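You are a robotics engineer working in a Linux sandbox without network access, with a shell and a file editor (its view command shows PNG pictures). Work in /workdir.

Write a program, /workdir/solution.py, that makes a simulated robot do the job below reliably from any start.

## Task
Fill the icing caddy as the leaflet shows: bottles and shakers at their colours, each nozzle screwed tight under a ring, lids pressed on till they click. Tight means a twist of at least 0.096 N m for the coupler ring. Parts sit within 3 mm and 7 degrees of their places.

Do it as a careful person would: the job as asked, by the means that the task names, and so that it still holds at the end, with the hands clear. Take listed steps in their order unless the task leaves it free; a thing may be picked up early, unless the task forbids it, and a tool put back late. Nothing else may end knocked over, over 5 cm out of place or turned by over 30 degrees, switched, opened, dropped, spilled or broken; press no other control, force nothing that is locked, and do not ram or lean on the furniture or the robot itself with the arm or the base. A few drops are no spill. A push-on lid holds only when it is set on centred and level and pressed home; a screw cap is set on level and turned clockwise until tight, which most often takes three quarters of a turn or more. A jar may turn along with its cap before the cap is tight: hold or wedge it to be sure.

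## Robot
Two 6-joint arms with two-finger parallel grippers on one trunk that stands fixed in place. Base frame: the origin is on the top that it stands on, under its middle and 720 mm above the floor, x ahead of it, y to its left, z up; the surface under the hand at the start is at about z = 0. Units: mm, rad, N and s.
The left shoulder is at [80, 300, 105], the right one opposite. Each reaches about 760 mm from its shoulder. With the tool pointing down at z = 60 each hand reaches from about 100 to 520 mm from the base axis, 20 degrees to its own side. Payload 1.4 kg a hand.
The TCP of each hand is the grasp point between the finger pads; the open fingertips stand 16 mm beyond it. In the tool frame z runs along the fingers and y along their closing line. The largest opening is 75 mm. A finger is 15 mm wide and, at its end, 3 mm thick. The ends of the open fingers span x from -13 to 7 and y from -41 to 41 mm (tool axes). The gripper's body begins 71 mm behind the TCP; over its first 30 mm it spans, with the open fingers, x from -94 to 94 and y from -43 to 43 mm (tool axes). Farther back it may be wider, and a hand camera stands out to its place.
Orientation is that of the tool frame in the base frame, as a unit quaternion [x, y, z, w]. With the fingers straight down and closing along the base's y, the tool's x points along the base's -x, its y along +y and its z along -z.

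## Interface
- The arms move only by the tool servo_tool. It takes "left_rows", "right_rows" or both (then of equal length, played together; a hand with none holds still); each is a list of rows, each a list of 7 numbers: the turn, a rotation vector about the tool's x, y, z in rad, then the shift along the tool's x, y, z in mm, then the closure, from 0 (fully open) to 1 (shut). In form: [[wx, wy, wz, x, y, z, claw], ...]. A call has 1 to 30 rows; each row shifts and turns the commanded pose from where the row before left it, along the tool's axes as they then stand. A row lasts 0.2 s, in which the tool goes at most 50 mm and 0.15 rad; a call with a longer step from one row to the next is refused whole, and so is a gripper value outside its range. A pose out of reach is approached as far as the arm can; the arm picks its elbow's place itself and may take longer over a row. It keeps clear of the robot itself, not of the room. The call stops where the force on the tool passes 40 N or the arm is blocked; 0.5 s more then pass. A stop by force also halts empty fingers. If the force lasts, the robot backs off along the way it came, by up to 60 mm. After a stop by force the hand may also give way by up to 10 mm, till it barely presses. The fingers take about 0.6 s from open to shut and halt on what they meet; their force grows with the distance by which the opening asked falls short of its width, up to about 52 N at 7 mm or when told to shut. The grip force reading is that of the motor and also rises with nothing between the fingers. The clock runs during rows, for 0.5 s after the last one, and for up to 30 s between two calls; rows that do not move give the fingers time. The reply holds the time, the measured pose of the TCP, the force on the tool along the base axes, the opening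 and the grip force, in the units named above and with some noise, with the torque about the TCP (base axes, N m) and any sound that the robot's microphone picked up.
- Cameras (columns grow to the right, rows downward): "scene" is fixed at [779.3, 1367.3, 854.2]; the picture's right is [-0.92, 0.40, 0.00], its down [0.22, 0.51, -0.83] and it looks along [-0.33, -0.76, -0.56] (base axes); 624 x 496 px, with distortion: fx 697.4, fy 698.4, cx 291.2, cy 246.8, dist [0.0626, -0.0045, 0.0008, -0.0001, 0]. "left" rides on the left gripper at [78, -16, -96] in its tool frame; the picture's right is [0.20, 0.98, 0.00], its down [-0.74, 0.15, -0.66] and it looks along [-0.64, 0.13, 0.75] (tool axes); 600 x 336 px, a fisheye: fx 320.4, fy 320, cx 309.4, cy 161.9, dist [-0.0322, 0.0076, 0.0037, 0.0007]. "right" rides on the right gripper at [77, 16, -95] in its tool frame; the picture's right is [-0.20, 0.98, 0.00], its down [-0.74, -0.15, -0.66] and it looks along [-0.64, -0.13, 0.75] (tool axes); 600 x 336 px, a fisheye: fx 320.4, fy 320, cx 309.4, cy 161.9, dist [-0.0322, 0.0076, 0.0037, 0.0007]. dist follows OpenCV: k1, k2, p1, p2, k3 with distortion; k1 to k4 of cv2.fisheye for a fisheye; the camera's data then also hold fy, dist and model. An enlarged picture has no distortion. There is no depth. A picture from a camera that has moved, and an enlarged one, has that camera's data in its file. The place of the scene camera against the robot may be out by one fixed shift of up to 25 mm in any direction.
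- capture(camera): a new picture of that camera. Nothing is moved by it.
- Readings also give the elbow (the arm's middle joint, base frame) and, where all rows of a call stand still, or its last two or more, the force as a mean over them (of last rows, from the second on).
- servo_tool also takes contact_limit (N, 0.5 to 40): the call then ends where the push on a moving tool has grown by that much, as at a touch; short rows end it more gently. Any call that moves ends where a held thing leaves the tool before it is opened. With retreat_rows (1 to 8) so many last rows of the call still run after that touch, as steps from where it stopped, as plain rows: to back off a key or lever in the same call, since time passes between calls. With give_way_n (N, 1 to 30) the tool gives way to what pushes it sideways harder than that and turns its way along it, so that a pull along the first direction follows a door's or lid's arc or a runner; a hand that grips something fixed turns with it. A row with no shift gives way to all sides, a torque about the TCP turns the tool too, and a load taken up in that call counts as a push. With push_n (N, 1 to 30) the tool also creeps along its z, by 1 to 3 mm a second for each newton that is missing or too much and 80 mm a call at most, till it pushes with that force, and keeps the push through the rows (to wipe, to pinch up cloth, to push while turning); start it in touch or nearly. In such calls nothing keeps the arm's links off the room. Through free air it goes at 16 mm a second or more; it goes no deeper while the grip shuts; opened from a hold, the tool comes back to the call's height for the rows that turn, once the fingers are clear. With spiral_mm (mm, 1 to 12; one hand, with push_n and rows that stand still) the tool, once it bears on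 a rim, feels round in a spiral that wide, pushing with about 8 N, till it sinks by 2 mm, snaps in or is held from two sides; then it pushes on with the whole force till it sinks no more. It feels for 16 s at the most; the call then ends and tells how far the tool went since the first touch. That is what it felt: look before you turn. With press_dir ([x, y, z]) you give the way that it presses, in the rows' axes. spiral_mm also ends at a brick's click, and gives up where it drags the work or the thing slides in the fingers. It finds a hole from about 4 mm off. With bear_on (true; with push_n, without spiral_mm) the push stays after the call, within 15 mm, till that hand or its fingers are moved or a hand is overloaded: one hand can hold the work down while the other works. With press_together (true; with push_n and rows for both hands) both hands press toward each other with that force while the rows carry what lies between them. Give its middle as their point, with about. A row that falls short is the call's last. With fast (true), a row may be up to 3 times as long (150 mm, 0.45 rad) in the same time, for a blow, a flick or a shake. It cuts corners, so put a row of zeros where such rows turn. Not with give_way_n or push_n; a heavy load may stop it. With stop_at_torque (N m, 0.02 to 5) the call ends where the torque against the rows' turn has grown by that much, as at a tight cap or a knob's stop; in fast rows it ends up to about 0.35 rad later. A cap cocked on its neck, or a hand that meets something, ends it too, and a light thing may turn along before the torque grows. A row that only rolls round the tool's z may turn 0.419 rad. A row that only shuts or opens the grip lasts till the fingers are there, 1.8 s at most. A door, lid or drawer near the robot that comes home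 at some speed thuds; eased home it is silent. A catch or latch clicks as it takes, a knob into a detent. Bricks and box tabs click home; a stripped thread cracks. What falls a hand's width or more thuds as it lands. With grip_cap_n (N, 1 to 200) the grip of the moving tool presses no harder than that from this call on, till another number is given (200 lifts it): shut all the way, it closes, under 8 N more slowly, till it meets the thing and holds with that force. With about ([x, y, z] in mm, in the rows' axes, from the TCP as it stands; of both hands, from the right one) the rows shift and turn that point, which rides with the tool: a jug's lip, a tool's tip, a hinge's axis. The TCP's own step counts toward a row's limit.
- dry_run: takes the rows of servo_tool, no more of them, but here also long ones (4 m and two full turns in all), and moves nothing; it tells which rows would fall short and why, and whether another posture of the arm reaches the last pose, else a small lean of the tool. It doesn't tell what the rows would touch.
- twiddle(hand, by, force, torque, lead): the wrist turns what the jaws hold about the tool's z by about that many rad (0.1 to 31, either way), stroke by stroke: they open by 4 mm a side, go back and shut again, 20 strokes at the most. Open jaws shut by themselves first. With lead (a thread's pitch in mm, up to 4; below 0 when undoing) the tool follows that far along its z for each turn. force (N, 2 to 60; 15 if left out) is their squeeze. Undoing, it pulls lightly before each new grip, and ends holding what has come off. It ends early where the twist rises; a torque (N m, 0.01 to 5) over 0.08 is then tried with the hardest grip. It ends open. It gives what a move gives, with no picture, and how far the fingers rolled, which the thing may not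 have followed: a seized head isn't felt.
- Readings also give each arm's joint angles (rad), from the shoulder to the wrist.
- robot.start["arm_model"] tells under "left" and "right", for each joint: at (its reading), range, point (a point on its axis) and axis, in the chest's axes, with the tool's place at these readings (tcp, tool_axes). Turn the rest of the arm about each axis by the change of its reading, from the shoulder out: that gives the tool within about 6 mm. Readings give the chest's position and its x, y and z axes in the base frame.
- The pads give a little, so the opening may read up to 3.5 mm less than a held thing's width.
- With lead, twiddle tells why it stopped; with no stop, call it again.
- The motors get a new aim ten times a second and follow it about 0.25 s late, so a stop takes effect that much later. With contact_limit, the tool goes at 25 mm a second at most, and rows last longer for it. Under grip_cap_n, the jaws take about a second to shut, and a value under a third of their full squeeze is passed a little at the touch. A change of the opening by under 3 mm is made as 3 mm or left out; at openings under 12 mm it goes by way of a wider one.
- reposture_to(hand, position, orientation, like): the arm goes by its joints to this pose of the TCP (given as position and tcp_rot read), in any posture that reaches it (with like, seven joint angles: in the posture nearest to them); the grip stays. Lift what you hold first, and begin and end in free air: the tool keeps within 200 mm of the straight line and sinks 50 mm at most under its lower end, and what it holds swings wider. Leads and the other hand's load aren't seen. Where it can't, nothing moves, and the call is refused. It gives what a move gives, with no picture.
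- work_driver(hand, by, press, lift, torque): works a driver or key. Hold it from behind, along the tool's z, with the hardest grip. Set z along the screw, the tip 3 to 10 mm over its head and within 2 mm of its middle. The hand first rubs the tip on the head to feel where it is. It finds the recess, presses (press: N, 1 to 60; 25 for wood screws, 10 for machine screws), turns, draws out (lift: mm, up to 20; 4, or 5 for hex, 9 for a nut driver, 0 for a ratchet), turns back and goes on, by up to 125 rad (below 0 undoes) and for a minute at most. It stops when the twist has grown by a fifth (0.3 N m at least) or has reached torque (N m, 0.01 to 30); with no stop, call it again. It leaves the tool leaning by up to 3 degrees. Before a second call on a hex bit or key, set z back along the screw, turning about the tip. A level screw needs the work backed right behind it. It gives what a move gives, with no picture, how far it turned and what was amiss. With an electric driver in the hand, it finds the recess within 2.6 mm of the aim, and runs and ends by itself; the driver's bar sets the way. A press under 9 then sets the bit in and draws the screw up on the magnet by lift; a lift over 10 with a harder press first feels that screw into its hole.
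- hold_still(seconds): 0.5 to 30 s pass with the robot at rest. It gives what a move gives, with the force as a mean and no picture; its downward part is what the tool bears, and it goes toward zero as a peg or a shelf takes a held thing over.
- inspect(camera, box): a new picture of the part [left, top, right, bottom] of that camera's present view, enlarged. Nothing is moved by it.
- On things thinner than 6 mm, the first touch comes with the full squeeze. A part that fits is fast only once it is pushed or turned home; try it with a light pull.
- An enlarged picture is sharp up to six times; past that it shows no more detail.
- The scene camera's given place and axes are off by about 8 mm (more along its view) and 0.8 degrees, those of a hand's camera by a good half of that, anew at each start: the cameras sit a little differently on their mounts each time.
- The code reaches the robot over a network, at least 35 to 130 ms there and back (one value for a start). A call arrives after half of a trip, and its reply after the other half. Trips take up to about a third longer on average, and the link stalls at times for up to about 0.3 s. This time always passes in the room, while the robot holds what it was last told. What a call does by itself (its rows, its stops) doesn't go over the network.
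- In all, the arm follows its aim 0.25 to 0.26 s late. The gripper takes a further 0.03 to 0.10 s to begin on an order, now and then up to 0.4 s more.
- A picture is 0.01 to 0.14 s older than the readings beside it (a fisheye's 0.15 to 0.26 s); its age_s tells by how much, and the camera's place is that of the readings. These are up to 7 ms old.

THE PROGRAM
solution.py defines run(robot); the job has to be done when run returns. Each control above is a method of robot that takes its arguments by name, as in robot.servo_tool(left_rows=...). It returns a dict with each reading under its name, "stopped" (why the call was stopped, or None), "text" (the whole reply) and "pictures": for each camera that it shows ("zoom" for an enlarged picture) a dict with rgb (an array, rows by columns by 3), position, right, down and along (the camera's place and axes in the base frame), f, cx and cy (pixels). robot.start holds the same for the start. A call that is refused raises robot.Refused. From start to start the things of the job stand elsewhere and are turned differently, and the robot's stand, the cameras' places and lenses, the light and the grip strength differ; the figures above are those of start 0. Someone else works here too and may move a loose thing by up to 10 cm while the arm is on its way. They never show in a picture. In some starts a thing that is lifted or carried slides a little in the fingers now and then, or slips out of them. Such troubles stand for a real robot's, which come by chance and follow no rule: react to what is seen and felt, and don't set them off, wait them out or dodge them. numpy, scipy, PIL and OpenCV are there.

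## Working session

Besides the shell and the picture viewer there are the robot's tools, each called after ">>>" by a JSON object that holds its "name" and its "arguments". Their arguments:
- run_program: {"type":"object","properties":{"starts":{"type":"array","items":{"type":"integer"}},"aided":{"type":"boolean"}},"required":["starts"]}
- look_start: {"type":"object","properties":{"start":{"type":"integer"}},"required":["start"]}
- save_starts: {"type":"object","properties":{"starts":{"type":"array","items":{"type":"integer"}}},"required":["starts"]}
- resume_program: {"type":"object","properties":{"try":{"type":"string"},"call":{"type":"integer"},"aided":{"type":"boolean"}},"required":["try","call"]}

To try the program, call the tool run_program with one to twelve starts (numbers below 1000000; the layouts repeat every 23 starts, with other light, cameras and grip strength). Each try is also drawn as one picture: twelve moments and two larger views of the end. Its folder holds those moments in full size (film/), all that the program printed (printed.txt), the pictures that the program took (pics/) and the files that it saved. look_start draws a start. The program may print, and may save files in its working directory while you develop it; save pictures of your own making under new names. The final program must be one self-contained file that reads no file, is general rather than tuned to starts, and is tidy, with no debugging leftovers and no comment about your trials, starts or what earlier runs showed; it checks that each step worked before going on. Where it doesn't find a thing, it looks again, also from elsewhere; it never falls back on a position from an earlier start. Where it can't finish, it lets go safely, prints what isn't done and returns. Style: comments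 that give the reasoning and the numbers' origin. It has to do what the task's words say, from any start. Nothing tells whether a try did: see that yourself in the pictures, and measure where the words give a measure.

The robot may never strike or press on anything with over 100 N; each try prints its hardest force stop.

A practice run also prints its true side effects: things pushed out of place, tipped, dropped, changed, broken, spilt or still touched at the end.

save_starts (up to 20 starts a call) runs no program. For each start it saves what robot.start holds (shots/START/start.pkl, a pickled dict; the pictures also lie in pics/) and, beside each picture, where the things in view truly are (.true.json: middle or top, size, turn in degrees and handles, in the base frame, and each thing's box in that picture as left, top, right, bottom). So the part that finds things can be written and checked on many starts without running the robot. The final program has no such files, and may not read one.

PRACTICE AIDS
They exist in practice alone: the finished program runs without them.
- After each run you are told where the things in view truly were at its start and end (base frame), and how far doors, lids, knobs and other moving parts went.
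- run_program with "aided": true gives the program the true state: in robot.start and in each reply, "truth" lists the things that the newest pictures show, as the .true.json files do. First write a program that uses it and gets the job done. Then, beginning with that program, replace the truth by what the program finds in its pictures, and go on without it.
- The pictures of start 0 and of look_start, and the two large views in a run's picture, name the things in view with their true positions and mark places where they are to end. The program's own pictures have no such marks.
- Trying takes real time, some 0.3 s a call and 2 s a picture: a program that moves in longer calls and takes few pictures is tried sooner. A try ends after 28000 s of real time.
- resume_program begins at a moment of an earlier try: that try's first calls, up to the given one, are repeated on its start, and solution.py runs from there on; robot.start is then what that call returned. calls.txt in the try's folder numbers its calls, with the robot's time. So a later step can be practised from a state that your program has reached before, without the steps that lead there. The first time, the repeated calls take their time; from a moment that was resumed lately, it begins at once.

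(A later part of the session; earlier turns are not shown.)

```bash
cd /workdir && sed -n 1,260p src/h_job.py
```

```text
# ---------------------------------------------------------------------------------------------
# The job
# ---------------------------------------------------------------------------------------------
class Place:
    """Where a part is set on: at a point of the caddy, or of the part in the first of the places
    that it needs filled.

    entry is how far above that seat the part could catch on a rim, clear how far above it the
    part passes over everything there, and sink how much farther it is screwed or pressed down.
    """

    def __init__(self, name, kind, needs, at, entry, clear=0.0, sink=0.0, label=None):
        self.name, self.kind, self.needs, self.at = name, kind, needs, at
        self.entry, self.clear, self.sink, self.label = entry, max(entry, clear), sink, label
        self.part, self.done, self.attempts = None, False, 0

    def support(self, world):
        return self.needs[0].part if self.needs else world.caddy

    def seat(self, world):
        return world.pose(self.support(world)) @ pose(p=self.at)

    def stack(self, world):
        """The things that show where the place is, from the bottom up. The caddy lies too far
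        under a bottle's neck to be in a close picture of it."""
        return [world.caddy] * (self.kind not in (NOZZLES, RINGS)) + [p.part for p in self.needs]

    def surroundings(self, world):
        """Points round the place, enough for a picture to show the stack."""
        middle = apply(self.seat(world), UP * self.entry)
        if self.kind in (NOZZLES, RINGS):
            return circle(25, middle, 8)[0]
        return circle(45, np.r_[middle[:2], MAT.height + CADDY.height], 8)[0]

    def filled(self):
        """Whether the part is where it is to end, by the task's 3 mm and 7 degrees."""
        return norm(self.part.local[:3, 3] - self.at + UP * self.sink) < 3 and lean(self.part.local) < 7 * DEG


def leaflet():
    """The places, step by step as the leaflet has them. The heights follow from the parts'
    shapes; those at which a ring meets its thread and a lid its catch were measured."""
    depth = CADDY.height - CADDY.floor
    bottles = [Place(f"{colour} bottle", BOTTLES, [], at - UP * depth, depth, label=i)
               for i, (colour, at) in enumerate(zip(("pink", "blue", "green", "orange"), CADDY.squares))]
    shakers = [Place(f"{colour} shaker", SHAKERS, [], at - UP * depth, depth, label=i)
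               for i, (colour, at) in enumerate(zip(("red", "purple", "brown"), CADDY.rounds), 4)]
    nozzles = [Place(f"nozzle of the {b.name}", NOZZLES, [b], UP * 78, 8) for b in bottles]
    rings = [Place(f"ring of the {b.name}", RINGS, [b, nozzle], UP * 75.5, 8, clear=34.5, sink=7)
             for b, nozzle in zip(bottles, nozzles)]
    lids = [Place(f"lid of the {s.name}", LIDS, [s], UP * 45.5, 6.5, sink=1) for s in shakers]
    return [bottles, nozzles, rings, shakers, lids]


class Hand:
    """What the hand does with a part."""

    SQUEEZE = 25  # N: holds any part well, and is half of what the fingers can do
    TWIST = 0.15  # N m: the 0.096 asked for, and a margin for the friction in the reading
    RING_GRIP = 32  # N: the pads slip on a ring at about 0.008 N m for each newton
    THREAD = 2.3  # mm a turn: a ring sinks by 7 mm in three turns

    def __init__(self, eyes, planner):
        self.eyes, self.planner, self.pilot = eyes, planner, eyes.pilot
        self.world, self.arm = eyes.world, eyes.world.arm
        self.band = None  # by which the last part was taken

    def find_again(self, thing, *others, also=()):
        """Look at a part that the hand has come to; someone may have moved it meanwhile."""
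        if all(self.eyes.look(*others, thing, also=also)[-1] is False for _ in range(2)):
            if not thing.parent:
                self.world.lose(thing)
            raise Trouble(f"a {thing.kind.name} is no longer where it was")

    def line_up(self, thing, wanted, depth, *others, also=()):
        """Check that the fingertips stand at a part as wanted() has it, and mend that. The pads
        are 12 mm wide, so 2 mm aside do no harm; depth is how much too low they may be. A part
        that stands can well be gripped a little higher."""
        world, tips = self.world, UP * Gripper.TIP
        height = 3 if lean(world.pose(thing)) < 0.7 else 1.5
        for patience in (1, 1, 1.3, 1.7):
            world.loosen(thing, spread(0, 0, 0.5, 0.7))
            self.find_again(thing, *others, also=also)
            miss = apply(world.pose(world.hand), tips) - apply(wanted(), tips)
            log("pickmiss", step_between(wanted(), world.pose(world.hand)))
            if norm(miss[:2]) < 2.2 * patience and -depth < miss[2] / patience < height:
                return
            self.pilot.settle(wanted(), 5)
        raise Trouble(f"the fingers cannot be brought to a {thing.kind.name}")

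    def approach(self, thing, tool, opening, rise):
        """Come down on a part from so high above, to a tool pose planned for where it was seen."""
        world, pilot, planned = self.world, self.pilot, self.world.pose(thing)

        def wanted():
            T = world.pose(thing)
            if thing.kind is not BOTTLES:  # a round part's spin means nothing
                T = pose(turn_onto(planned[:3, 2], T[:3, 2]) @ planned[:3, :3], T[:3, 3])
            return T @ inverse(planned) @ tool

        pilot.travel(pilot.reach(shifted(tool, UP * rise)), opening)
        if not thing.parent:
            world.loosen(thing, spread(0, 2, 2, 0))
        self.find_again(thing)
        pilot.straight(shifted(wanted(), UP * (rise - 12)), 0.3)
        pilot.straight(wanted(), 0.2)
        self.line_up(thing, wanted, 1.5)

    def pick(self, thing, band, tool):
        world, arm = self.world, self.arm
        self.band = band
        self.approach(thing, tool, band.opening, self.rise_over(thing, tool))
        arm.grip(1.0, grip_cap_n=self.SQUEEZE)
        log("grip", arm.reply)
        if abs(arm.opening - band.width) > 5:
            self.let_go()
            world.lose(thing)
            raise Trouble(f"the fingers missed a {thing.kind.name}")
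        # The pads centre the part between them and turn it square to them.
        held = world.relative(thing, world.hand)[0]
        pad = apply(inverse(held), UP * (Gripper.TIP - 5))[2] * UP
        R = turn_onto(held[:3, 2], unit(held[:3, 2] * [1, 0, 1])) @ held[:3, :3]
        if len(band.tools[0]) == 4:
            R = R @ about(2, wrap(bearing(R[1]), np.pi / 2))
        world.put(thing, pose(R, apply(held, pad) * [1, 0, 1] - R @ pad),
                  np.diag(np.square([0.6 * DEG, 2 * DEG, 1 * DEG, 1.2, 0.3, 1.0])), world.hand)
        world.held = thing
        self.pilot.rise(20, 0.25)
        with contextlib.suppress(Trouble):  # a nozzle may be as dark as the fingers; it is seen later
            self.check_hold()

    def check_hold(self, *others, also=()):
        """See how the part sits in the fingers; it may have slid along the pads, pivoted or spun.
        Tells what the same picture shows of the other things."""
        thing = self.world.held
        across = np.array([0, 1, 0])
        pivot = 2 * DEG * np.r_[across, np.cross(across, thing.local[:3, 3] - UP * (Gripper.TIP - 5))]
        play = (in_axes(spread(spin=3), thing.local[:3, :3]) + np.outer(pivot, pivot)
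                + np.diag(np.square([0.3 * DEG, 0, 0, 1, 0.05, 1])))
        for slid in (0.3, 3, 6):
            self.world.loosen(thing, slid ** 2 * play)
            held, *seen = self.eyes.look(thing, *others, also=also)
            if held:
                return seen
        raise Trouble(f"the {thing.kind.name} is not to be seen in the fingers")

    def open(self):
        self.arm.grip(1 - self.band.opening / Arm.OPEN)

    def let_go(self):
        """Ease the push, and open."""
        self.arm.push(UP * 0)
        self.world.held = None
        self.open()

    def rise_over(self, thing, tool):
        """How far a tool has to rise for its fingertips to be well clear of a part."""
        top = apply(self.world.pose(thing), thing.shape.skin)[:, 2].max()
        return max(top + 15 - apply(tool, UP * Gripper.TIP)[2], 28)

    def set_down(self, T):
        """Set the held part down on the mat, in a pose like T."""
        world, pilot, thing = self.world, self.pilot, self.world.held
        T = self.planner.delivery(thing, T, self.band, 0)
        pilot.travel(pilot.reach(shifted(T, UP * 22) @ inverse(thing.local)))
        with contextlib.suppress(Trouble):
            self.check_hold()
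        pilot.straight(shifted(T, UP * 6) @ inverse(thing.local), 0.2)
        pilot.straight(shifted(T, UP * -2.5) @ inverse(thing.local), 0.1, learn=False)
        T, rise = world.pose(thing), self.rise_over(thing, world.pose(world.hand))
        log("down", T)
        world.put(thing, *world.resting(thing.kind, righted(T) if lean(T) < 0.7 else T, 4))
        self.let_go()
        pilot.rise(rise)
        if self.eyes.look(thing) != [True]:
            world.lose(thing)

    def put_aside(self, *planned):
        """Set the held part down as planned, else wherever that can be done, if need be just as
        it is held."""
        thing = self.world.held
        poses = [T for T, _ in self.planner.halts(thing)]
        for T in [*planned, *poses] + [self.planner.as_held(thing, T) for T in poses[::len(poses) // 3]]:
            if self.world.held:
                with contextlib.suppress(Trouble):
                    self.set_down(T)
        if self.world.held:
            raise Trouble(f"the {thing.kind.name} cannot be put down")

    def insert(self, place):
        """Bring the held part over its place, and lower it in; gives its spin there. Chamfers
        and the soft arm forgive about 2 mm; the last look has to show it well within that."""
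        world, pilot, thing, aim = self.world, self.pilot, self.world.held, np.zeros(3)

        def tool(height):
            return shifted(place.seat(world), aim + UP * height) @ spin @ inverse(thing.local)

        def miss():
            return step_between(place.seat(world) @ spin, world.pose(thing))

        def look(*needed):
            """One thing of the stack shows where the place is; none that is needed may be gone."""
            world.loosen(place.support(world), spread(0.2 * bool(place.needs), 0.1, 0.2, 0))
            stack = place.stack(world)
            seen = dict(zip(stack, self.check_hold(*stack, also=[place.surroundings(world)])))
            if not any(seen.values()) or any(seen[need.part] is False for need in needed):
                raise Trouble(f"the place of the {place.name} is not as it should be")

        if place.kind not in (NOZZLES, RINGS):  # so that it does not pivot where it meets a rim
            self.arm.grip(1.0, grip_cap_n=200)
        for attempt in range(3):
            spin = inverse(place.seat(world)) @ self.planner.delivery(
                thing, place.seat(world), self.band, place.entry + 3)
            pilot.travel(pilot.reach(tool(place.clear + 16)))
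            look(*place.needs)
            if place.clear > place.entry:
                pilot.straight(tool(place.clear + 3), 0.2)
                pilot.straight(tool(place.entry + 14), 0.15)
            for near_enough in (1, 1, 1.2, 1.4, 1.6):
                pilot.settle(tool(place.entry + 5), 5)
                look()
                log("hover", miss())
                if norm(miss()[3:5] - aim[:2]) < near_enough:
                    break
            pilot.straight(tool(-4), 0.08, learn=False)
            self.check_hold()
            log("pushed", miss(), self.arm.reply)
            if miss()[5] < 3.2:
                return spin
            # The side that caught is raised. A cap has to go toward it, a peg away from it.
            raised = np.cross(UP, miss()[:3])
            aim += unit(raised) * min(norm(raised) / (3 * DEG), 1) * (1.5 if place.needs else -1.5)
            if attempt:  # it may be the hand that meets something, so it is turned next time
                self.planner.failed.append(tool(0))
            pilot.rise(place.clear + 16 - miss()[5], 0.2)
            self.check_hold()
        raise Trouble(f"the {place.name} does not go in")

    def press(self, clicks):
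        """Press down harder and harder till there is a click more than so many. The task gives
        30 N at most; the joints' friction takes a few."""
        for force in (14, 19, 23, 27, 33):
            if self.arm.clicks == clicks:
                self.arm.push(-UP * force)
                log("reply", self.arm.reply)
        return self.arm.clicks > clicks

    def screw(self, place):
        """Turn a ring that is on its thread, stroke by stroke, till the twist is there twice
        running. The robot's own twiddle opens the jaws too wide for the nozzles next to it."""
        world, pilot, ring, stops, turned = self.world, self.pilot, place.part, 0, 0.0
        grasp = self.band.tools[0, 0]

        def tool(turn):
            """The hand straight over the ring, turned so far clockwise."""
            return pose(world.pose(ring.parent)[:3, :3] @ about(2, -turn), world.pose(ring)[:3, 3]) @ grasp

        def turn_now():
            """The hand's present turn, counted as the stroke's are."""
            turn = bearing(grasp[:3, 0]) - bearing(world.relative(world.hand, ring.parent)[0][:3, 0])
```

```bash
cd /workdir && sed -n 260,480p src/h_job.py; cat src/i_run.py; cat exp/devlog.py exp/main.py
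```

```text
            turn = bearing(grasp[:3, 0]) - bearing(world.relative(world.hand, ring.parent)[0][:3, 0])
            expected = first + pilot.here()[5] - pilot.reach(tool(first))[5]
            return expected + wrap(turn - expected)

        def arc(start, end):
            return np.linspace(start, end, int(abs(end - start) / 0.15) + 2)[1:]

        while stops < 2 and turned < 2 * place.sink / self.THREAD * 2 * np.pi:
            first, last = self.planner.stroke(ring, tool)
            pilot.straight(tool(turn_now()), 0.2)
            pilot.along([tool(turn) for turn in arc(turn_now(), first)], 0.9)
            self.line_up(ring, lambda: tool(first), 2.5, ring.parent, also=[place.surroundings(world)])
            log("ring", ring.local[:3, 3], first, last - first)
            self.arm.grip(1.0, grip_cap_n=self.RING_GRIP)
            if ring.local[2, 3] > place.at[2] - 1:  # the thread takes only under a push
                self.arm.push(-UP * 10)
                self.arm.push(UP * 0)
            start = turn_now()
            pilot.along([shifted(tool(turn), -UP * (turn - start) / (2 * np.pi) * self.THREAD)
                         for turn in arc(start, last)], 0.8, learn=False, stop_at_torque=self.TWIST)
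            reply, rolled = self.arm.reply, turn_now() - start
            turned += max(rolled, 0.5)
            log("reply", reply)
            log("rolled", rolled, turned)
            self.open()
            sunk = min(rolled / (2 * np.pi) * self.THREAD, ring.local[2, 3] - place.at[2] + place.sink)
            world.put(ring, shifted(ring.local, -UP * sunk), spread(1, 1, 0.5, 1), ring.parent)
            world.loosen(ring.parent, spread(0.7, 1, 0.4, 0))
            stops = (stops * (rolled < 0.4) + 1) * bool(reply["stopped"])
        return stops == 2

    def fit(self, place):
        """Put the held part in its place and make it fast."""
        world, thing, clicks = self.world, self.world.held, self.arm.clicks
        spin = self.insert(place)
        fast = place.kind is not LIDS or self.press(clicks)
        world.put(thing, pose(p=place.at) @ spin, spread(1.5, 2, 0.8, 1.5), place.support(world))
        place.part = thing
        self.let_go()
        self.leave(place, self.screw(place) if place.kind is RINGS else fast)

    def fasten(self, place):
        """Come back to a ring that is not tight, or press a lid on with the shut fingertips."""
        thing, clicks, self.band = place.part, self.arm.clicks, place.kind.bands[0]
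        _, tools, costs = self.planner.grasps(thing, self.world.pose(thing), held=True)[0]
        tool = tools[costs.argmin()]
        if place.kind is RINGS:
            self.approach(thing, tool, self.band.opening, 50)
            self.leave(place, self.screw(place))
        else:
            top = apply(self.world.pose(thing), UP * (LID.height + 2))
            self.approach(thing, shifted(tool, top - apply(tool, UP * Gripper.TIP)), 0, 25)
            self.leave(place, self.press(clicks))

    def leave(self, place, fast):
        """Rise from a part that was put in its place, and see how it sits."""
        world, thing = self.world, place.part
        self.pilot.rise(self.rise_over(thing, world.pose(world.hand)) + place.clear - place.entry)
        seen = self.eyes.look(*place.stack(world), thing, also=[place.surroundings(world)])
        log("placed", seen, step_between(pose(p=place.at - UP * place.sink), thing.local))
        if not seen[-1]:
            world.loosen(thing, spread(4, 0, 1.5, 3))
        if not (seen[-1] and place.filled() or self.eyes.confirm(thing)):
            world.lose(thing)
            raise Trouble(f"the {place.name} did not stay in its place")
        place.done = fast and place.filled()
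        if not place.filled() and place.kind is not RINGS:  # it will be taken and set in again
            world.put(thing, world.pose(thing), spread(2, 2, 2, 2))
            place.part = None
        if not place.done:
            raise Trouble(f"the {place.name} does not sit right")


class Job:
    ATTEMPTS = 8  # moves for one place; a part that lies badly takes three without any mishap

    def __init__(self, robot):
        scene = robot.start["pictures"]["scene"]
        eye, along = np.array(scene["position"]), np.array(scene["along"])
        middle = eye - along * eye[2] / along[2]  # the scene camera is aimed at the work
        self.arm = Arm(robot, "left" if middle[1] > 0 else "right")
        self.world = World(self.arm, robot.start)
        self.room = Room(self.world, robot.start)
        self.pilot = Pilot(self.world, self.room)
        self.eyes, self.planner = Eyes(robot, self.pilot), Planner(self.pilot)
        self.hand = Hand(self.eyes, self.planner)
        self.steps = leaflet()
        self.places = sum(self.steps, [])

    def lookouts(self):
        """Points of the table all round the arm, those ahead of the robot first."""
        base = self.arm.chain.base * [1, 1, 0]
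        return [base + 340 * heading(b * DEG) for b in (-25, 0, -55, 30, 60, -85)]

    def begin(self):
        self.arm.follow(([[self.arm.q[0], -0.15, 1.5, 1.4, 0, 0]], 1))  # straight up and back
        self.eyes.look_at_fingers()
        self.eyes.find_caddy(self.lookouts())
        self.room.unknown = 110
        self.eyes.search(KINDS)
        self.room.unknown = 0

    def open_places(self):
        """The places that can be worked on, of the earliest step that has any."""
        for place in self.places:
            if place.part not in self.world.things or not place.part.parent:
                place.part, place.done = None, False
        for step in self.steps:
            places = [place for place in step if not place.done and place.attempts < self.ATTEMPTS
                      and all(need.done for need in place.needs)]
            if places:
                return places
        return []

    def pairs(self, places):
        """The loose parts that could go to these places, each with its place."""
        parts = self.world.loose(places[0].kind)
        if places[0].label is None:
            return [(part, places[0]) for part in parts]
        empty = [place for place in self.places if place.kind is places[0].kind and not place.part]
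        apart = [norm(part.colour - self.eyes.labels[place.label]) for part in parts for place in empty]
        log("colours", np.round(apart, 2).tolist())
        matches = zip(*linear_sum_assignment(np.reshape(apart, (len(parts), len(empty))) ** 2))
        return [(parts[i], empty[j]) for i, j in matches if empty[j] in places]

    def choose(self, pairs):
        """The easiest next move for one of these parts; None if there is none. Near the robot's
        own body a grasp with 5 mm to spare is sought first."""
        plans = []
        for halting, most, margins in ((False, 2 * Planner.HALT, [5]), (True, np.inf, [5, 0])):
            plans += [(*plan, *pair) for pair in pairs for plan in self.planner.plans(*pair, halting)]
            plans.sort(key=lambda plan: plan[0])
            for margin, (cost, *plan) in itertools.product(margins, plans[:50]):
                band, tool, _, part, _ = plan
                if cost < most and all(self.pilot.allowed(shifted(tool, UP * rise), band.opening, margin)
                                       for rise in (0, self.hand.rise_over(part, tool))):
                    log("plan", cost, plan)
                    return plan
        return None

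    def advance(self, places):
        """Move one part on: into its place, to where it can be taken better, or fast."""
        world, kind = self.world, places[0].kind
        for place in places:
            if place.part:
                place.attempts += 2
                return self.hand.fasten(place)
        if world.lost is not None or not self.pairs(places):
            near, world.lost = world.lost, None
            self.eyes.search([kind], near)
        pairs = self.pairs(places)
        in_the_way = [(other, place) for part, place in pairs for other in world.loose()
                      if other.kind is not kind and norm(world.middle(other) - world.middle(part)) < 120]
        plan = self.choose(pairs) or self.choose(in_the_way)
        if not plan:
            for place in places:
                place.attempts += self.ATTEMPTS / 2
            for part in world.loose(kind):  # they may be wrongly seen, so they are sought anew
                world.lose(part)
            raise Trouble(f"no {kind.name} is to be found within reach")
        band, tool, halt, part, place = plan
        place.attempts += 1
        self.planner.failed.append(tool)
        self.hand.pick(part, band, tool)
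        self.planner.failed.pop()
        if halt is None:
            self.hand.fit(place)
        else:
            self.hand.put_aside(halt)

    def get_clear(self):
        """Rise from whatever the hand is at, and put down what it holds."""
        with contextlib.suppress(Trouble):
            if not self.world.held and self.hand.band and 10 < self.arm.opening < self.hand.band.width + 3:
                self.hand.let_go()
            self.pilot.rise(45)
        if self.world.held:
            self.hand.put_aside()

    def check_caddy(self):
        """See that the caddy is where it was, and all that was put in is still there."""
        world, eyes, caddy = self.world, self.eyes, self.world.caddy
        world.loosen(caddy, spread(0, 1.5, 4, 0))
        self.pilot.lookout(caddy.local[:3, 3], 380)
        view = View(eyes.picture(apply(caddy.local, CADDY.border[0]), 0.08))
        if not eyes.refit(view, caddy):
            eyes.find_caddy([caddy.local[:3, 3], *self.lookouts()])
            view = View(eyes.picture(apply(caddy.local, CADDY.border[0]), 0.08))
        parts = [place.part for place in self.places if place.part in world.things]
        for part in [part for part in parts if eyes.refit(view, part, 0.3) is False]:
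            if part in world.things and not eyes.confirm(part):
                print(f"a {part.kind.name} has left its place")
                world.lose(part)

    def work(self):
        """Go on while there is a place to work on. After any trouble, and at the end, the
        caddy is looked over."""
        while places := self.open_places():
            log("checkpoint")
            try:
                self.advance(places)
                if not self.open_places():
                    self.check_caddy()
            except Exception as trouble:  # a refused call or a failed fit is got over likewise
                print(trouble)
                log("TROUBLE", trouble)
                self.get_clear()
                self.check_caddy()

    def finish(self):
        """Leave the hand empty, high and clear of everything."""
        if self.world.held:  # it could not be carried off, so it is lowered till it rests
            self.pilot.straight(self.planner.as_held(self.world.held, self.world.pose(self.world.held))
                                @ inverse(self.world.held.local), 0.1, learn=False, contact_limit=12)
            self.hand.let_go()
            self.pilot.rise(60)
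        if self.world.caddy:
            self.pilot.lookout(self.world.caddy.local[:3, 3], 380)
def run(robot):
    job = Job(robot)
    for stage in (job.begin, job.work):
        try:
            stage()
        except (Trouble, robot.Refused) as trouble:
            print(trouble)
            break
    with contextlib.suppress(Trouble, robot.Refused):
        job.finish()
    undone = [place.name for place in job.places if not place.done]
    print("Not done: " + ", ".join(undone) if undone else "The caddy is filled.")
import pickle,time,os,sys,traceback,re
np.set_printoptions(precision=1,suppress=True,linewidth=200)
OUT=open('log.txt','w');J=[None];NCALL=[0];NF=[0]
def say(*a):print(NCALL[0],*a,file=OUT,flush=True)
def nm(t):return t.kind.name if t.kind else type(t.shape).__name__
def dg(m):return 'rot %s xyz %s'%(m[:3]/DEG,m[3:])
def snap(name,view,fit):
    o=np.ascontiguousarray(view.rgb[...,::-1]).clip(0,255).astype(np.uint8)
    for T,col in((fit.guess,(255,128,0)),(fit.pose,(255,0,255))):
        for p in view.pixel(fit.outline(T)[0]):cv2.circle(o,(int(p[0]*8),int(p[1]*8)),7,col,-1,cv2.LINE_AA,3)
    os.makedirs('fits',exist_ok=True);NF[0]+=1;cv2.imwrite('fits/%03d_%s_%d.jpg'%(NCALL[0],name,NF[0]),o)
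def short(r):
    s=J[0].arm.side;extra=[l for l in r['text'].split('\n') if not re.match(r'(left|right|chest|time)[_ :]',l)]
    return 't %s F %s M %s open %s gf %s %s %s'%(r.get('time'),r[s+'_wrist_force'],r[s+'_moment'],r[s+'_opening'],r[s+'_grip_force'],r['stopped'] or '',' | '.join(extra))
class Abort(BaseException):pass
NT=[0];MAXT=[5]
def log(tag,*a):
    W=J[0].world
    if tag=='TROUBLE':
        NT[0]+=1
        if not isinstance(a[0],Trouble):say(traceback.format_exc());NT[0]+=2
        if NT[0]>MAXT[0]:say('TROUBLE',a[0]);raise Abort
    if tag=='checkpoint':checkpoint(J[0])
    elif tag=='fit':
        t,f,v=a
        if f.shown>0:say('  fit',nm(t),'%.2f %.2f'%(f.score,f.shown),dg(step_between(f.guess,f.pose)))
        if f.shown>.05 and (W.held or f.score<.45):snap(nm(t),v,f)
    elif tag=='guess':
        k,f,v,c=a;say('    guess',k.name,int(lean(W.pose(W.camera)@f.pose)/DEG),'%.2f %.2f'%(f.score,f.shown),None if c is None else (c*100).round())
    elif tag=='found':
        t,f,v=a;say('found',nm(t),apply(t.local,UP*t.shape.height/2),int(lean(t.local)/DEG),'%.2f'%f.score,(t.colour*100).round());snap('found',v,f)
    elif tag=='move':say('  move',((J[0].arm.q-a[1])*1000).round(),short(a[0]))
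    elif tag=='plan':
        band,tool,halt,thing,place=a[1];say('PLAN',place.name,'%.1f'%a[0],'at',thing.local[:3,3],'lean',int(lean(thing.local)/DEG),'w',band.width,'q',W.chain.joints(tool).round(2).tolist(),'tilt',180-int(lean(tool)/DEG),'halt',None if halt is None else (halt[:3,3],int(lean(halt)/DEG)))
    elif tag in('pickmiss','hover','seated'):say(tag,dg(a[0]))
    elif tag=='pushed':say(tag,dg(a[0]))
    elif tag=='placed':say(tag,a[0],dg(a[1]))
    elif tag in('grip','reply'):say(tag,short(a[0]))
    elif tag=='down':say(tag,a[0][:3,3],int(lean(a[0])/DEG))
    else:say(tag,*[round(float(x),2) if isinstance(x,(float,np.floating)) else x for x in a])
class Rec:
    def __init__(s,r):s.r=r;s.start=r.start;s.Refused=r.Refused;s.f=open('replies.pkl','wb');pickle.dump(r.start,s.f)
    def __getattr__(s,name):
        def call(**kw):
            rep=getattr(s.r,name)(**kw);NCALL[0]+=1
            lite=dict(rep,pictures={k:{a:b for a,b in p.items() if a!='rgb'} for k,p in rep.get('pictures',{}).items()})
            pickle.dump((name,kw,lite),s.f);s.f.flush();return rep
        return call
def _names():return {id(v):k for k,v in _G.items() if isinstance(v,(type,Solid,Kind))}
_G=globals()
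def checkpoint(j):
    names=_names();os.makedirs('ck',exist_ok=True)
    class P(pickle.Pickler):
        def persistent_id(s,o):return 'ROBOT' if isinstance(o,Rec) else names.get(id(o)) if getattr(o,'__module__','').startswith('<') else None
    with open('ck/%d.pkl'%NCALL[0],'wb') as f:P(f).dump(j)
    say('CHECKPOINT',NCALL[0])
def resumed(robot):
    if robot.start.get('time',0)<1:return None
    run,n=open('/workdir/exp/resume.txt').read().split();NCALL[0]=int(n)
    class U(pickle.Unpickler):
        def persistent_load(s,k):return robot if k=='ROBOT' else _G[k]
    return U(open(f'/workdir/runs/{run}/ck/{n}.pkl','rb')).load()
def run(robot):
    robot=Rec(robot);j=J[0]=resumed(robot)
    if j and not hasattr(j.room,'paper'):j.room.paper=np.zeros(241) #PATCH
    try:
        if not j:j=J[0]=Job(robot);j.begin();say('cpu',time.process_time(),{k.name:len(j.world.all(k)) for k in KINDS})
        say('caddy',j.world.caddy.local[:3,3],bearing(j.world.caddy.local[:3,0])/DEG)
        j.work()
        j.finish()
        say('caddy',j.world.caddy.local[:3,3],bearing(j.world.caddy.local[:3,0])/DEG)
    except Abort:print('ABORT')
    except Exception:
        say(traceback.format_exc());print('CRASH',traceback.format_exc()[-300:])
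    print('undone',len([p.name for p in j.places if not p.done]),'cpu',int(time.process_time()))
```

```bash
cd /workdir && cat src/b_shapes.py; cat exp/cal_fit.py; cat exp/x_cal2.py
```

```text
# ---------------------------------------------------------------------------------------------
# Shapes. Each has its foot at the origin and gives its signed distance, and its outline as seen
# from an eye (points with tangents).
# ---------------------------------------------------------------------------------------------
def line(a, b, pitch=2.0):
    a, b = np.asarray(a, float), np.asarray(b, float)
    count = max(1, round(norm(b - a) / pitch))
    along = (np.arange(count)[:, None] + 0.5) / count
    return a + along * (b - a), np.tile(unit(b - a), (count, 1))


def circle(radius, centre, count):
    a = np.arange(count) * 2 * np.pi / count
    out = np.c_[np.cos(a), np.sin(a), 0 * a]
    return centre + radius * out, np.cross(UP, out)


def joined(edges):
    return tuple(np.concatenate(part) for part in zip(*edges))


class Solid:
    @property
    def size(self):
        """The radius of a ball round the shape's middle that holds it."""
        return np.hypot(self.radius, self.height / 2)

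    def outline(self, eye):
        """The edges that the body does not hide itself."""
        points, tangents = self.edges(eye)
        way = np.geomspace(1, self.height + self.radius, 20)[:, None]
        sight = points[:, None] + unit(eye - points)[:, None] * way
        free = self.distance(sight).min(1) > -0.25
        return points[free], tangents[free]


class Turned(Solid):
    """A body of revolution. The profile (r, z) runs outward along the foot, up, and inward.

    Rims show where they stand against the background; those named as creases show all round,
    and so do the painted marks (circles as radius and centre).
    """

    CELL = 0.2  # mm between the entries of the distance table

    def __init__(self, profile, creases=(), marks=()):
        self.profile = profile = np.array(profile, float)
        self.radius, self.height = profile.max(0)
        sides = unit(np.roll(profile, -1, 0) - profile)
        normals = sides[:, ::-1] * [1, -1]
        self.walls = [(a, b, n) for a, b, n in zip(profile, profile[1:], normals)
                      if n[0] > 0.3 and norm(b - a) > 3]
        rims = []
        for i, (r, z) in enumerate(profile):
            if r > 0:
                points, tangents = circle(r, UP * z, int(16 + 2 * r))
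                out = np.cross(tangents, UP)
                faces = np.stack([out * n[0] + UP * n[1] for n in (normals[i - 1], normals[i])], 1)
                rims.append((points, tangents, faces, np.full(len(points), i in creases)))
        for r, centre in marks:
            points, tangents = circle(r, np.array(centre), int(4 + 3 * r))
            rims.append((points, tangents, np.tile(UP, (len(points), 2, 1)),
                         np.ones(len(points), bool)))
        self.rims = joined(rims)
        self.skin = self.rims[0]
        r, z = np.meshgrid(np.arange(0, self.radius + 4, self.CELL),
                           np.arange(-4, self.height + 4, self.CELL), indexing="ij")
        across_axis = np.where(profile * [1, 0] + [0, 1] == 0, -20, profile)
        self.table = polygon_distance(np.stack([r, z], -1), across_axis)

    def distance(self, points):
        at = np.stack([np.hypot(points[..., 0], points[..., 1]), points[..., 2] + 4], -1) / self.CELL
        cell = np.clip(np.round(at), 0, np.array(self.table.shape) - 1).astype(int)
        beyond = np.maximum(norm(at - cell) - 1, 0) * self.CELL
        return self.table[cell[..., 0], cell[..., 1]] + beyond

    def edges(self, eye):
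        points, tangents, faces, crease = self.rims
        facing = np.einsum("nki,ni->nk", faces, eye - points) > 0
        shows = (facing[:, 0] != facing[:, 1]) | (crease & facing[:, 0])
        edges = [(points[shows], tangents[shows])]
        for a, b, n in self.walls:  # a cone's two lines that the sight grazes
            cosine = (a[0] - n[1] / n[0] * (eye[2] - a[1])) / max(np.hypot(*eye[:2]), 1e-6)
            for side in (-1, 1) if abs(cosine) < 1 else ():
                out = heading(bearing(eye) + side * np.arccos(cosine))
                edges.append(line(out * a[0] + UP * a[1], out * b[0] + UP * b[1]))
        return joined(edges)


class Bottle(Solid):
    """A square body with rounded edges under a turned neck."""

    def __init__(self, width, shoulder, rounding, neck):
        self.neck, self.rounding, self.middle = neck, rounding, UP * shoulder / 2
        self.core = np.array([width, width, shoulder]) / 2 - rounding
        self.radius, self.height = norm(self.core[:2]) + rounding, neck.height
        self.skin = np.vstack([neck.skin] + [rectangle(UP * z, (width / 2,) * 2, 4)[0]
                                             for z in np.linspace(0, shoulder, 4)])

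    def distance(self, points):
        return np.minimum(box_distance(points - self.middle, self.core) - self.rounding,
                          self.neck.distance(points))

    def edges(self, eye):
        edges = [self.neck.edges(eye)]
        for axis, *signs in itertools.product(range(3), (-1, 1), (-1, 1)):
            way, quadrant = np.eye(3)[axis], np.insert(signs, axis, 0)
            middle = self.middle + quadrant * self.core
            out = unit(np.cross(way, eye - middle))
            out *= np.sign(out @ quadrant)
            if (out * quadrant).min() >= 0:  # the sight grazes this rounded edge
                middle = middle + self.rounding * out
                edges.append(line(middle - way * self.core, middle + way * self.core, 3))
        return joined(edges)


def rectangle(centre, half, pitch):
    corners = np.add(centre, np.array([[1, 1, 0], [-1, 1, 0], [-1, -1, 0], [1, -1, 0]]) * [*half, 0])
    return joined([line(a, b, pitch) for a, b in zip(corners, np.roll(corners, -1, 0))])


class Board(Solid):
    """A flat slab of which the upper face's border shows."""

    def __init__(self, length, width, height):
        self.half = np.array([length, width, height]) / 2
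        self.radius, self.height = norm(self.half[:2]), height
        self.border = rectangle(UP * height, self.half[:2], 7)

    def distance(self, points):
        return box_distance(points - UP * self.half, self.half)

    def outline(self, eye):
        return self.border


class Caddy(Board):
    """The block with a row of square pockets and a row of round ones, each above its label."""

    def __init__(self):
        super().__init__(260.0, 132.0, 28.0)
        self.floor, self.square, self.round = 6.0, 21.0, 17.0  # the pockets' floor and half widths
        self.squares = np.array([[x, 34, self.height] for x in (-96, -32, 32, 96)])
        self.rounds = np.array([[x, -30, self.height] for x in (-64, 0, 64)])
        self.labels = np.vstack([self.squares - [0, 30.5, 0], self.rounds - [0, 26.4, 0]])
        self.border = joined([self.border]
                             + [rectangle(p, (self.square,) * 2, 5) for p in self.squares]
                             + [circle(self.round, p, 22) for p in self.rounds]
                             + [rectangle(p, (17.15, 5.55), 4) for p in self.labels])

    def distance(self, points):
        plan = points[..., None, :2]
        wall = np.minimum(np.abs(plan - self.squares[:, :2]).max(-1).min(-1) - self.square,
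                          norm(plan - self.rounds[:, :2]).min(-1) - self.round)
        return np.maximum(super().distance(points), -np.maximum(wall, self.floor - points[..., 2]))


class Gripper(Solid):
    """The gripper in the tool's frame, as measured in the cameras' pictures."""

    TIP, FRONT = 16.0, 6.9  # the fingertips' z; the x of the fingers' straight side
    radius, height = 95.0, -90.0  # a ball round fingers and body, as for the other shapes
    # Corners of a finger, with y counted outward from the opening, and the edges that show.
    CORNERS = np.array([[6.77, 2.55, 16], [6.92, 7.25, -11.24], [6.6, 24.94, -53],
                        [-5.82, -0.18, 16], [-53.76, 2.24, -39], [6.23, 0.07, 16]])
    EDGES = ((0, 1), (1, 2), (3, 4), (5, 3))

    def __init__(self, opening):
        self.opening = opening

    @staticmethod
    def thickness(z):
        return np.interp(z, [-53, -11.2, 16], [25, 7.25, 2.55])

    @staticmethod
    def back(z):
        return np.interp(z, [-52, -40, 16], [-88, -65, -5.8])

    def distance(self, points):
        x, y, z = np.moveaxis(points, -1, 0)
        y = np.abs(y) - self.opening / 2
        finger = np.max([-y, y - self.thickness(z), x - self.FRONT, 0.75 * (self.back(z) - x),
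                         z - self.TIP, -75 - z], 0)
        return np.minimum(finger, box_distance(points - [-41, 0, -85], [50, 44, 16]))

    def outline(self, eye):
        edges = []
        for side, (i, j) in itertools.product((-1, 1), self.EDGES):
            a, b = (self.CORNERS[[i, j]] + [0, self.opening / 2, 0]) * [1, side, 1]
            edges.append(line(a + 0.08 * (b - a), b - 0.12 * (b - a), 2.5))
        return joined(edges)

    def balls(self, camera):
        """Balls (x, y, z, radius) that stand for the hand; the fingers are a skin of points."""
        balls = []
        for z in (16, 11, 5, -2, -11, -20, -30, -40, -51):
            across = np.linspace(self.back(z), self.FRONT, int(2 - self.back(z) / 6.5))
            skin = [(x, self.thickness(z)) for x in across] + [(x, 0) for x in across[[0, -1]]]
            balls += [(x, side * (y + self.opening / 2), z, 0) for x, y in skin for side in (-1, 1)]
        balls += itertools.product(np.linspace(-80, -2, 5), (-32, -11, 11, 32), [-81], [13])
        balls += [(-44, 0, z, 31) for z in (-110, -135)]  # the roll motor
        lens = camera + [10, 0, -3]
        balls += [(*p, 7) for p in np.linspace([-16, 0, -118], lens, 8)] + [(*lens, 16)]
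        return np.array(balls, float)


# The parts, with their sizes as measured in close pictures (their outer sizes are round numbers).
BOTTLE = Bottle(40, 62, 3.7, Turned(
    [(0, 62), (12.3, 62), (12.3, 77.5), (7.9, 77.5), (7.9, 84.5), (6.35, 86), (0, 86)],
    creases=[1], marks=[(5, (0, 0, 86))]))
NOZZLE = Turned([(0, 0), (11.87, 0), (11.87, 1.7), (9.77, 1.7), (9.77, 11), (3.63, 32), (0, 32)],
                creases=[1, 2, 3, 5], marks=[(2.32, (0, 0, 32))])
RING = Turned([(13, 0), (17.05, 0), (17.05, 15), (10.45, 15), (10.45, 11), (13, 11)],
              creases=[1, 2, 3])
SHAKER = Turned([(0, 0), (14.9, 0), (16, 1.1), (16, 42.7), (14.9, 43.8), (14, 43.8), (14, 49.6),
                 (11.6, 52), (0, 52)], creases=[5], marks=[(11.6, (0, 0, 52))])
LID = Turned([(0, 0), (17.25, 0), (17.25, 11.6), (15.85, 13), (0, 13)], creases=[1],
             marks=[(1.65, UP * 13 + 7.2 * (k > 0) * heading(k * np.pi / 4)) for k in range(9)])
CADDY = Caddy()
MAT = Board(780, 300, 6)
PLATE = Board(72, 200, 14)  # under an arm's column
exec(open('/workdir/tools/ck.py').read())
import glob,json,sys
np.set_printoptions(precision=2,suppress=True,linewidth=220)
ch=Chain('left')
def Jinv(q,e,lam):
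    J=ch.motion(q)*np.array([1]*3+[1e-3]*3)[:,None]
    return J.T@np.linalg.solve(J@J.T+lam**2*np.eye(6),e*[1,1,1,1e-3,1e-3,1e-3])
def load(s):
    D=pickle.load(open(f'/workdir/runs/036_start{s}/cal.pkl','rb'))
    T={}
    for ss in (s%23,s%23+23):
      for f in glob.glob(f'/workdir/shots/{ss}/pics/*.true.json'):
        for t in json.load(open(f))['things']:
            if 'centre' in t:T[(t['name'],)+tuple(t['centre'])]=1
    th=[];tru=[]
    for name,L in D['things']:
        c=[np.array(k[1:]) for k in T if name in k[0] and 'board' not in k[0] and 'leaf' not in k[0]]
        c=min(c,key=lambda c:norm(c[:2]-L[:2,3])) if c else None
        ok=c is not None and norm(c[:2]-L[:2,3])<32
        L=righted(L);L[2,3]=6 if L[2,3]>3 else 0
        if ok:L[:2,3]=c[:2]
        th.append(L);tru.append(ok)
    O=[o for o in D['out'] if o['ms']]
    for o in O:
        o['load']=ch.load(o['q'])
        for m in o['ms']:
            soft=np.linalg.inv(np.eye(6)+m['H']@m['noise']);H=soft@m['H'];g=soft@m['pull']
            v,V=np.linalg.eigh((H+H.T)/2);v=np.maximum(v,1e-9);m['L']=(V*np.sqrt(v)).T;m['b']=(V/np.sqrt(v)).T@g
            R=(ch.tool(o['q'])@D['mount'])[:3,:3]
            J=np.kron(np.eye(2),R.T)@ch.motion(o['q'])
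            J[3:]+=np.cross(J[:3].T,(m['guess'][:3,3]-inverse(D['mount'])[:3,3])).T
            m['J']=m['L']@J
    old=pickle.load(open(f'/workdir/runs/035_start{s}/cal.pkl','rb'))
    for o in old['out']:
        if o['score']>.5 and o['shown']>.4:
            C=np.linalg.inv(o['H']+1e-6*np.eye(6))+World.noise(type('T',(),{'shape':CADDY}),o['pose'])
            L=np.linalg.inv(np.linalg.cholesky(C));R=(ch.tool(o['q'])@D['mount'])[:3,:3]
            J=np.kron(np.eye(2),R.T)@ch.motion(o['q']);J[3:]+=np.cross(J[:3].T,(o['pose'][:3,3]-inverse(D['mount'])[:3,3])).T
            O.append(dict(q=o['q'],play=o['play'],load=ch.load(o['q']),ms=[dict(k=0,guess=o['pose'],L=L,b=np.zeros(6),J=L@J)]))
    return D,O,th,tru
def solve(s,data,mode,lam=0.01,sl=0.08,rot='tilt',ecc=0,verbose=False,tie=None):
    D,O,th,tru=data;n=len(th)
    for o in O:
        J=np.vstack([m['J'] for m in o['ms']]);o['W']=np.linalg.inv(np.linalg.cholesky(np.eye(len(J))+J@J.T*(sl*DEG)**2))
        o['Ji']=np.array([Jinv(o['q'],e,lam) for e in np.eye(6)]).T
    def model(x,o):
        off,bend,play,tilt,S=x[:6]*DEG,x[6:12]*DEG,x[12:18]*DEG,x[18:20]*DEG,x[26:29]
        q=o['q']+off+bend*o['load']-play*o['play']+DEG*(x[29:35]*np.sin(o['q']*max(ecc,1))+x[35:41]*np.cos(o['q']*max(ecc,1)))
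        if mode=='lin':q=q+o['Ji']@np.r_[0,0,0,S]
        if mode=='lin2':q=q+Jinv(q,np.r_[0,0,0,S],lam)
        if rot=='J':q=q+o['Ji']@np.r_[tilt,0,0,0,0]
        if rot=='tilt':ch.tilt=rotation([*tilt,0])
        T=ch.tool(q);ch.tilt=np.eye(3)
        if mode=='shift':T=shifted(T,S)
        return T
    N=41
    def res(x):
        mount=stepped(D['mount'],x[20:26]*[DEG,DEG,DEG,1,1,1])
        P=[stepped(L,np.r_[0,0,x[N+3*i+2]*DEG,x[N+3*i:N+3*i+2],0]) for i,L in enumerate(th)]
        out=[]
        for o in O:
            C=inverse(model(x,o)@mount)
            out.append(o['W']@np.concatenate([m['L']@step_between(m['guess'],C@P[m['k']])-m['b'] for m in o['ms']]))
        pr=np.r_[x[:6]/[2,2,2,4,4,4],x[6:12]/[.01,.2,.3,1,1.5,.01],(x[12:18]-[.17,.04,0,.24,.22,.37])/.15,x[18:20]/1,x[20:23]/.15,x[23:26]/.7,x[26:29]/30,x[29:41]/(1 if ecc else 1e-3),
                 np.concatenate([x[N+3*i:N+3*i+3]/([.4,.4,20] if t else [30,30,20]) for i,t in enumerate(tru)])]
        return out,pr
    x=np.zeros(N+3*n);x[:6]=D['errors'][:6]/DEG;x[26]=4.4*x[3]
    flat=lambda x:(lambda a:np.r_[np.concatenate(a[0]),a[1]])(res(x))
    for it in range(3):
        r=flat(x)
        if it<2:Jm=np.array([(flat(x+1e-3*e)-r)/1e-3 for e in np.eye(len(x))]).T
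        dx=np.zeros(len(x))
        for _ in range(5):
            w=1/np.sqrt(1+((r+Jm@dx)/2.5)**2) if it or _ else np.ones(len(r));w[-len(res(x)[1]):]=1
            dx=np.linalg.lstsq(Jm*w[:,None],-r*w,rcond=None)[0]
        x=x+dx
    out,pr=res(x);r=np.concatenate(out)
    cost=(2.5**2*np.log(1+(r/2.5)**2)).sum()+pr@pr
    by=[np.mean([np.mean(e**2) for e,o in zip(out,O) if a<o['q'][2]<b]) for a,b in((.3,.55),(.55,.7),(.7,1),(1,3))]
    print(s,mode,lam,rot,'ecc',ecc,'cost %.0f'%cost,'n',len(r),np.array(by),'off',x[:6],'bend',x[7:11],'tilt',x[18:20],'S',x[26:29],flush=True)
    if verbose:print('   play',x[12:18],'ecc',x[29:41],'mount',x[20:26])
    if verbose>1:
        mount=stepped(D['mount'],x[20:26]*[DEG,DEG,DEG,1,1,1]);P=[stepped(L,np.r_[0,0,x[N+3*i+2]*DEG,x[N+3*i:N+3*i+2],0]) for i,L in enumerate(th)]
        for e,o in sorted(zip(out,O),key=lambda p:p[1]['q'][2]):
            if np.mean(e**2)>2 or o['q'][2]<.62:
                C=inverse(model(x,o)@mount);r=np.concatenate([m['L']@step_between(m['guess'],C@P[m['k']])-m['b'] for m in o['ms']]);J=np.vstack([m['J'] for m in o['ms']])
                dq=np.linalg.solve(J.T@J+np.eye(6)/(1*DEG)**2,J.T@r)
                print('    %.1f'%np.mean(e**2),o['q'],[m['k'] for m in o['ms']],'tcp',(ch.motion(o['q'])@dq)/[DEG,DEG,DEG,1,1,1],'left %.1f'%np.mean((r-J@dq)**2),'JS',o['Ji'][1:4,3:]@x[26:29])
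    return x
if __name__=='__main__':
    s=int(sys.argv[1]);data=load(s)
    for a in eval(sys.argv[2]):solve(s,data,**a)
import pickle
def log(*a):pass
def run(robot):
    np.set_printoptions(precision=3,suppress=True,linewidth=200)
    j=Job(robot);W,arm,P,E,room=j.world,j.arm,j.pilot,j.eyes,j.room
    j.begin()
    things=[W.caddy]+[t for t in W.loose() if lean(t.local)<.1]
    rng=np.random.default_rng(1)
    q=rng.uniform([-1.4,0,0.42,0.3,-.5,-2],[0.9,1.15,2.0,1.35,.5,2],(200000,6))
    T=W.chain.tool(q);C=T@W.camera.local
    ok=(T[:,2,3]>110)&(T[:,2,3]<220)&(T[:,2,2]<-.7)
    q,C=q[ok],C[ok]
    pts=np.array([W.middle(t) for t in things]);wt=np.array([3 if t is W.caddy else 1 if t.kind is BOTTLES else .5 for t in things])
    loc=np.einsum('nji,nkj->nki',C[:,:3,:3],pts-C[:,None,:3,3])
    fl=loc[...,:2]/np.maximum(loc[...,2:],1)
    vis=(np.abs(fl[...,0])<1.0)&(np.abs(fl[...,1])<0.42)&(norm(loc)<380)
    ok=vis@wt>=2
    q,vis=q[ok],vis[ok]
    ok=(np.minimum(*room.gaps(q,P.balls(0,sparse=3)))>35)&(room.cramp(q)<-15)
    q,vis=q[ok],vis[ok];print(len(q),np.histogram(q[:,2],[.4,.5,.6,.7,.9,1.2,1.6,2.2])[0])
    sel=[]
    for a,b,n in ((.4,.5,7),(.5,.6,7),(.6,.7,7),(.7,.9,8),(.9,1.2,10),(1.2,1.6,14),(1.6,2.2,14)):
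        c=np.flatnonzero((q[:,2]>a)&(q[:,2]<b));sel+=list(rng.permutation(c)[:n])
    sel.sort(key=lambda i:q[i,5])
    out=[]
    for i in sel:
        try:P.travel(q[i],0)
        except Trouble as t:print(t);continue
        ms=[];left=list(np.flatnonzero(vis[i]))
        for _ in range(2):
            if not left:break
            cam=W.pose(W.camera)[:3,3];rays=unit(pts-cam)
            grp=[k for k in left if rays[k]@rays[left[0]]>.82][:4];left=[k for k in left if k not in grp]
            view=View(E.picture(np.vstack([apply(things[k].local,things[k].shape.skin) if k else apply(W.caddy.local,CADDY.border[0]) for k in grp]),0.1))
            for k in grp:
                t=things[k];guess,J=W.relative(t,W.camera)
                cov=J@W.P@J.T+W.noise(t,guess)+spread(0.7,0.7,5,5)
                f=Fit(view,t.shape,guess,cov,W.cover([t]),3)
                if f.score>0.35:
                    f=Fit(view,t.shape,f.pose,spread(1.5,1.5,3,6),W.cover([t]),1)
                    if f.score>.5 and f.shown>.3:ms.append(dict(k=k,guess=f.guess,H=f.information,pull=f.pull,noise=W.noise(t,f.guess),score=f.score,shown=f.shown))
        out.append(dict(q=arm.q.copy(),play=arm.play.copy(),ms=ms))
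    pickle.dump(dict(out=out,errors=W.errors,mount=W.camera.local,things=[(t.kind.name if t.kind else 'caddy',t.local) for t in things]),open('cal.pkl','wb'))
    print(len(out),sum(len(o['ms']) for o in out))
```

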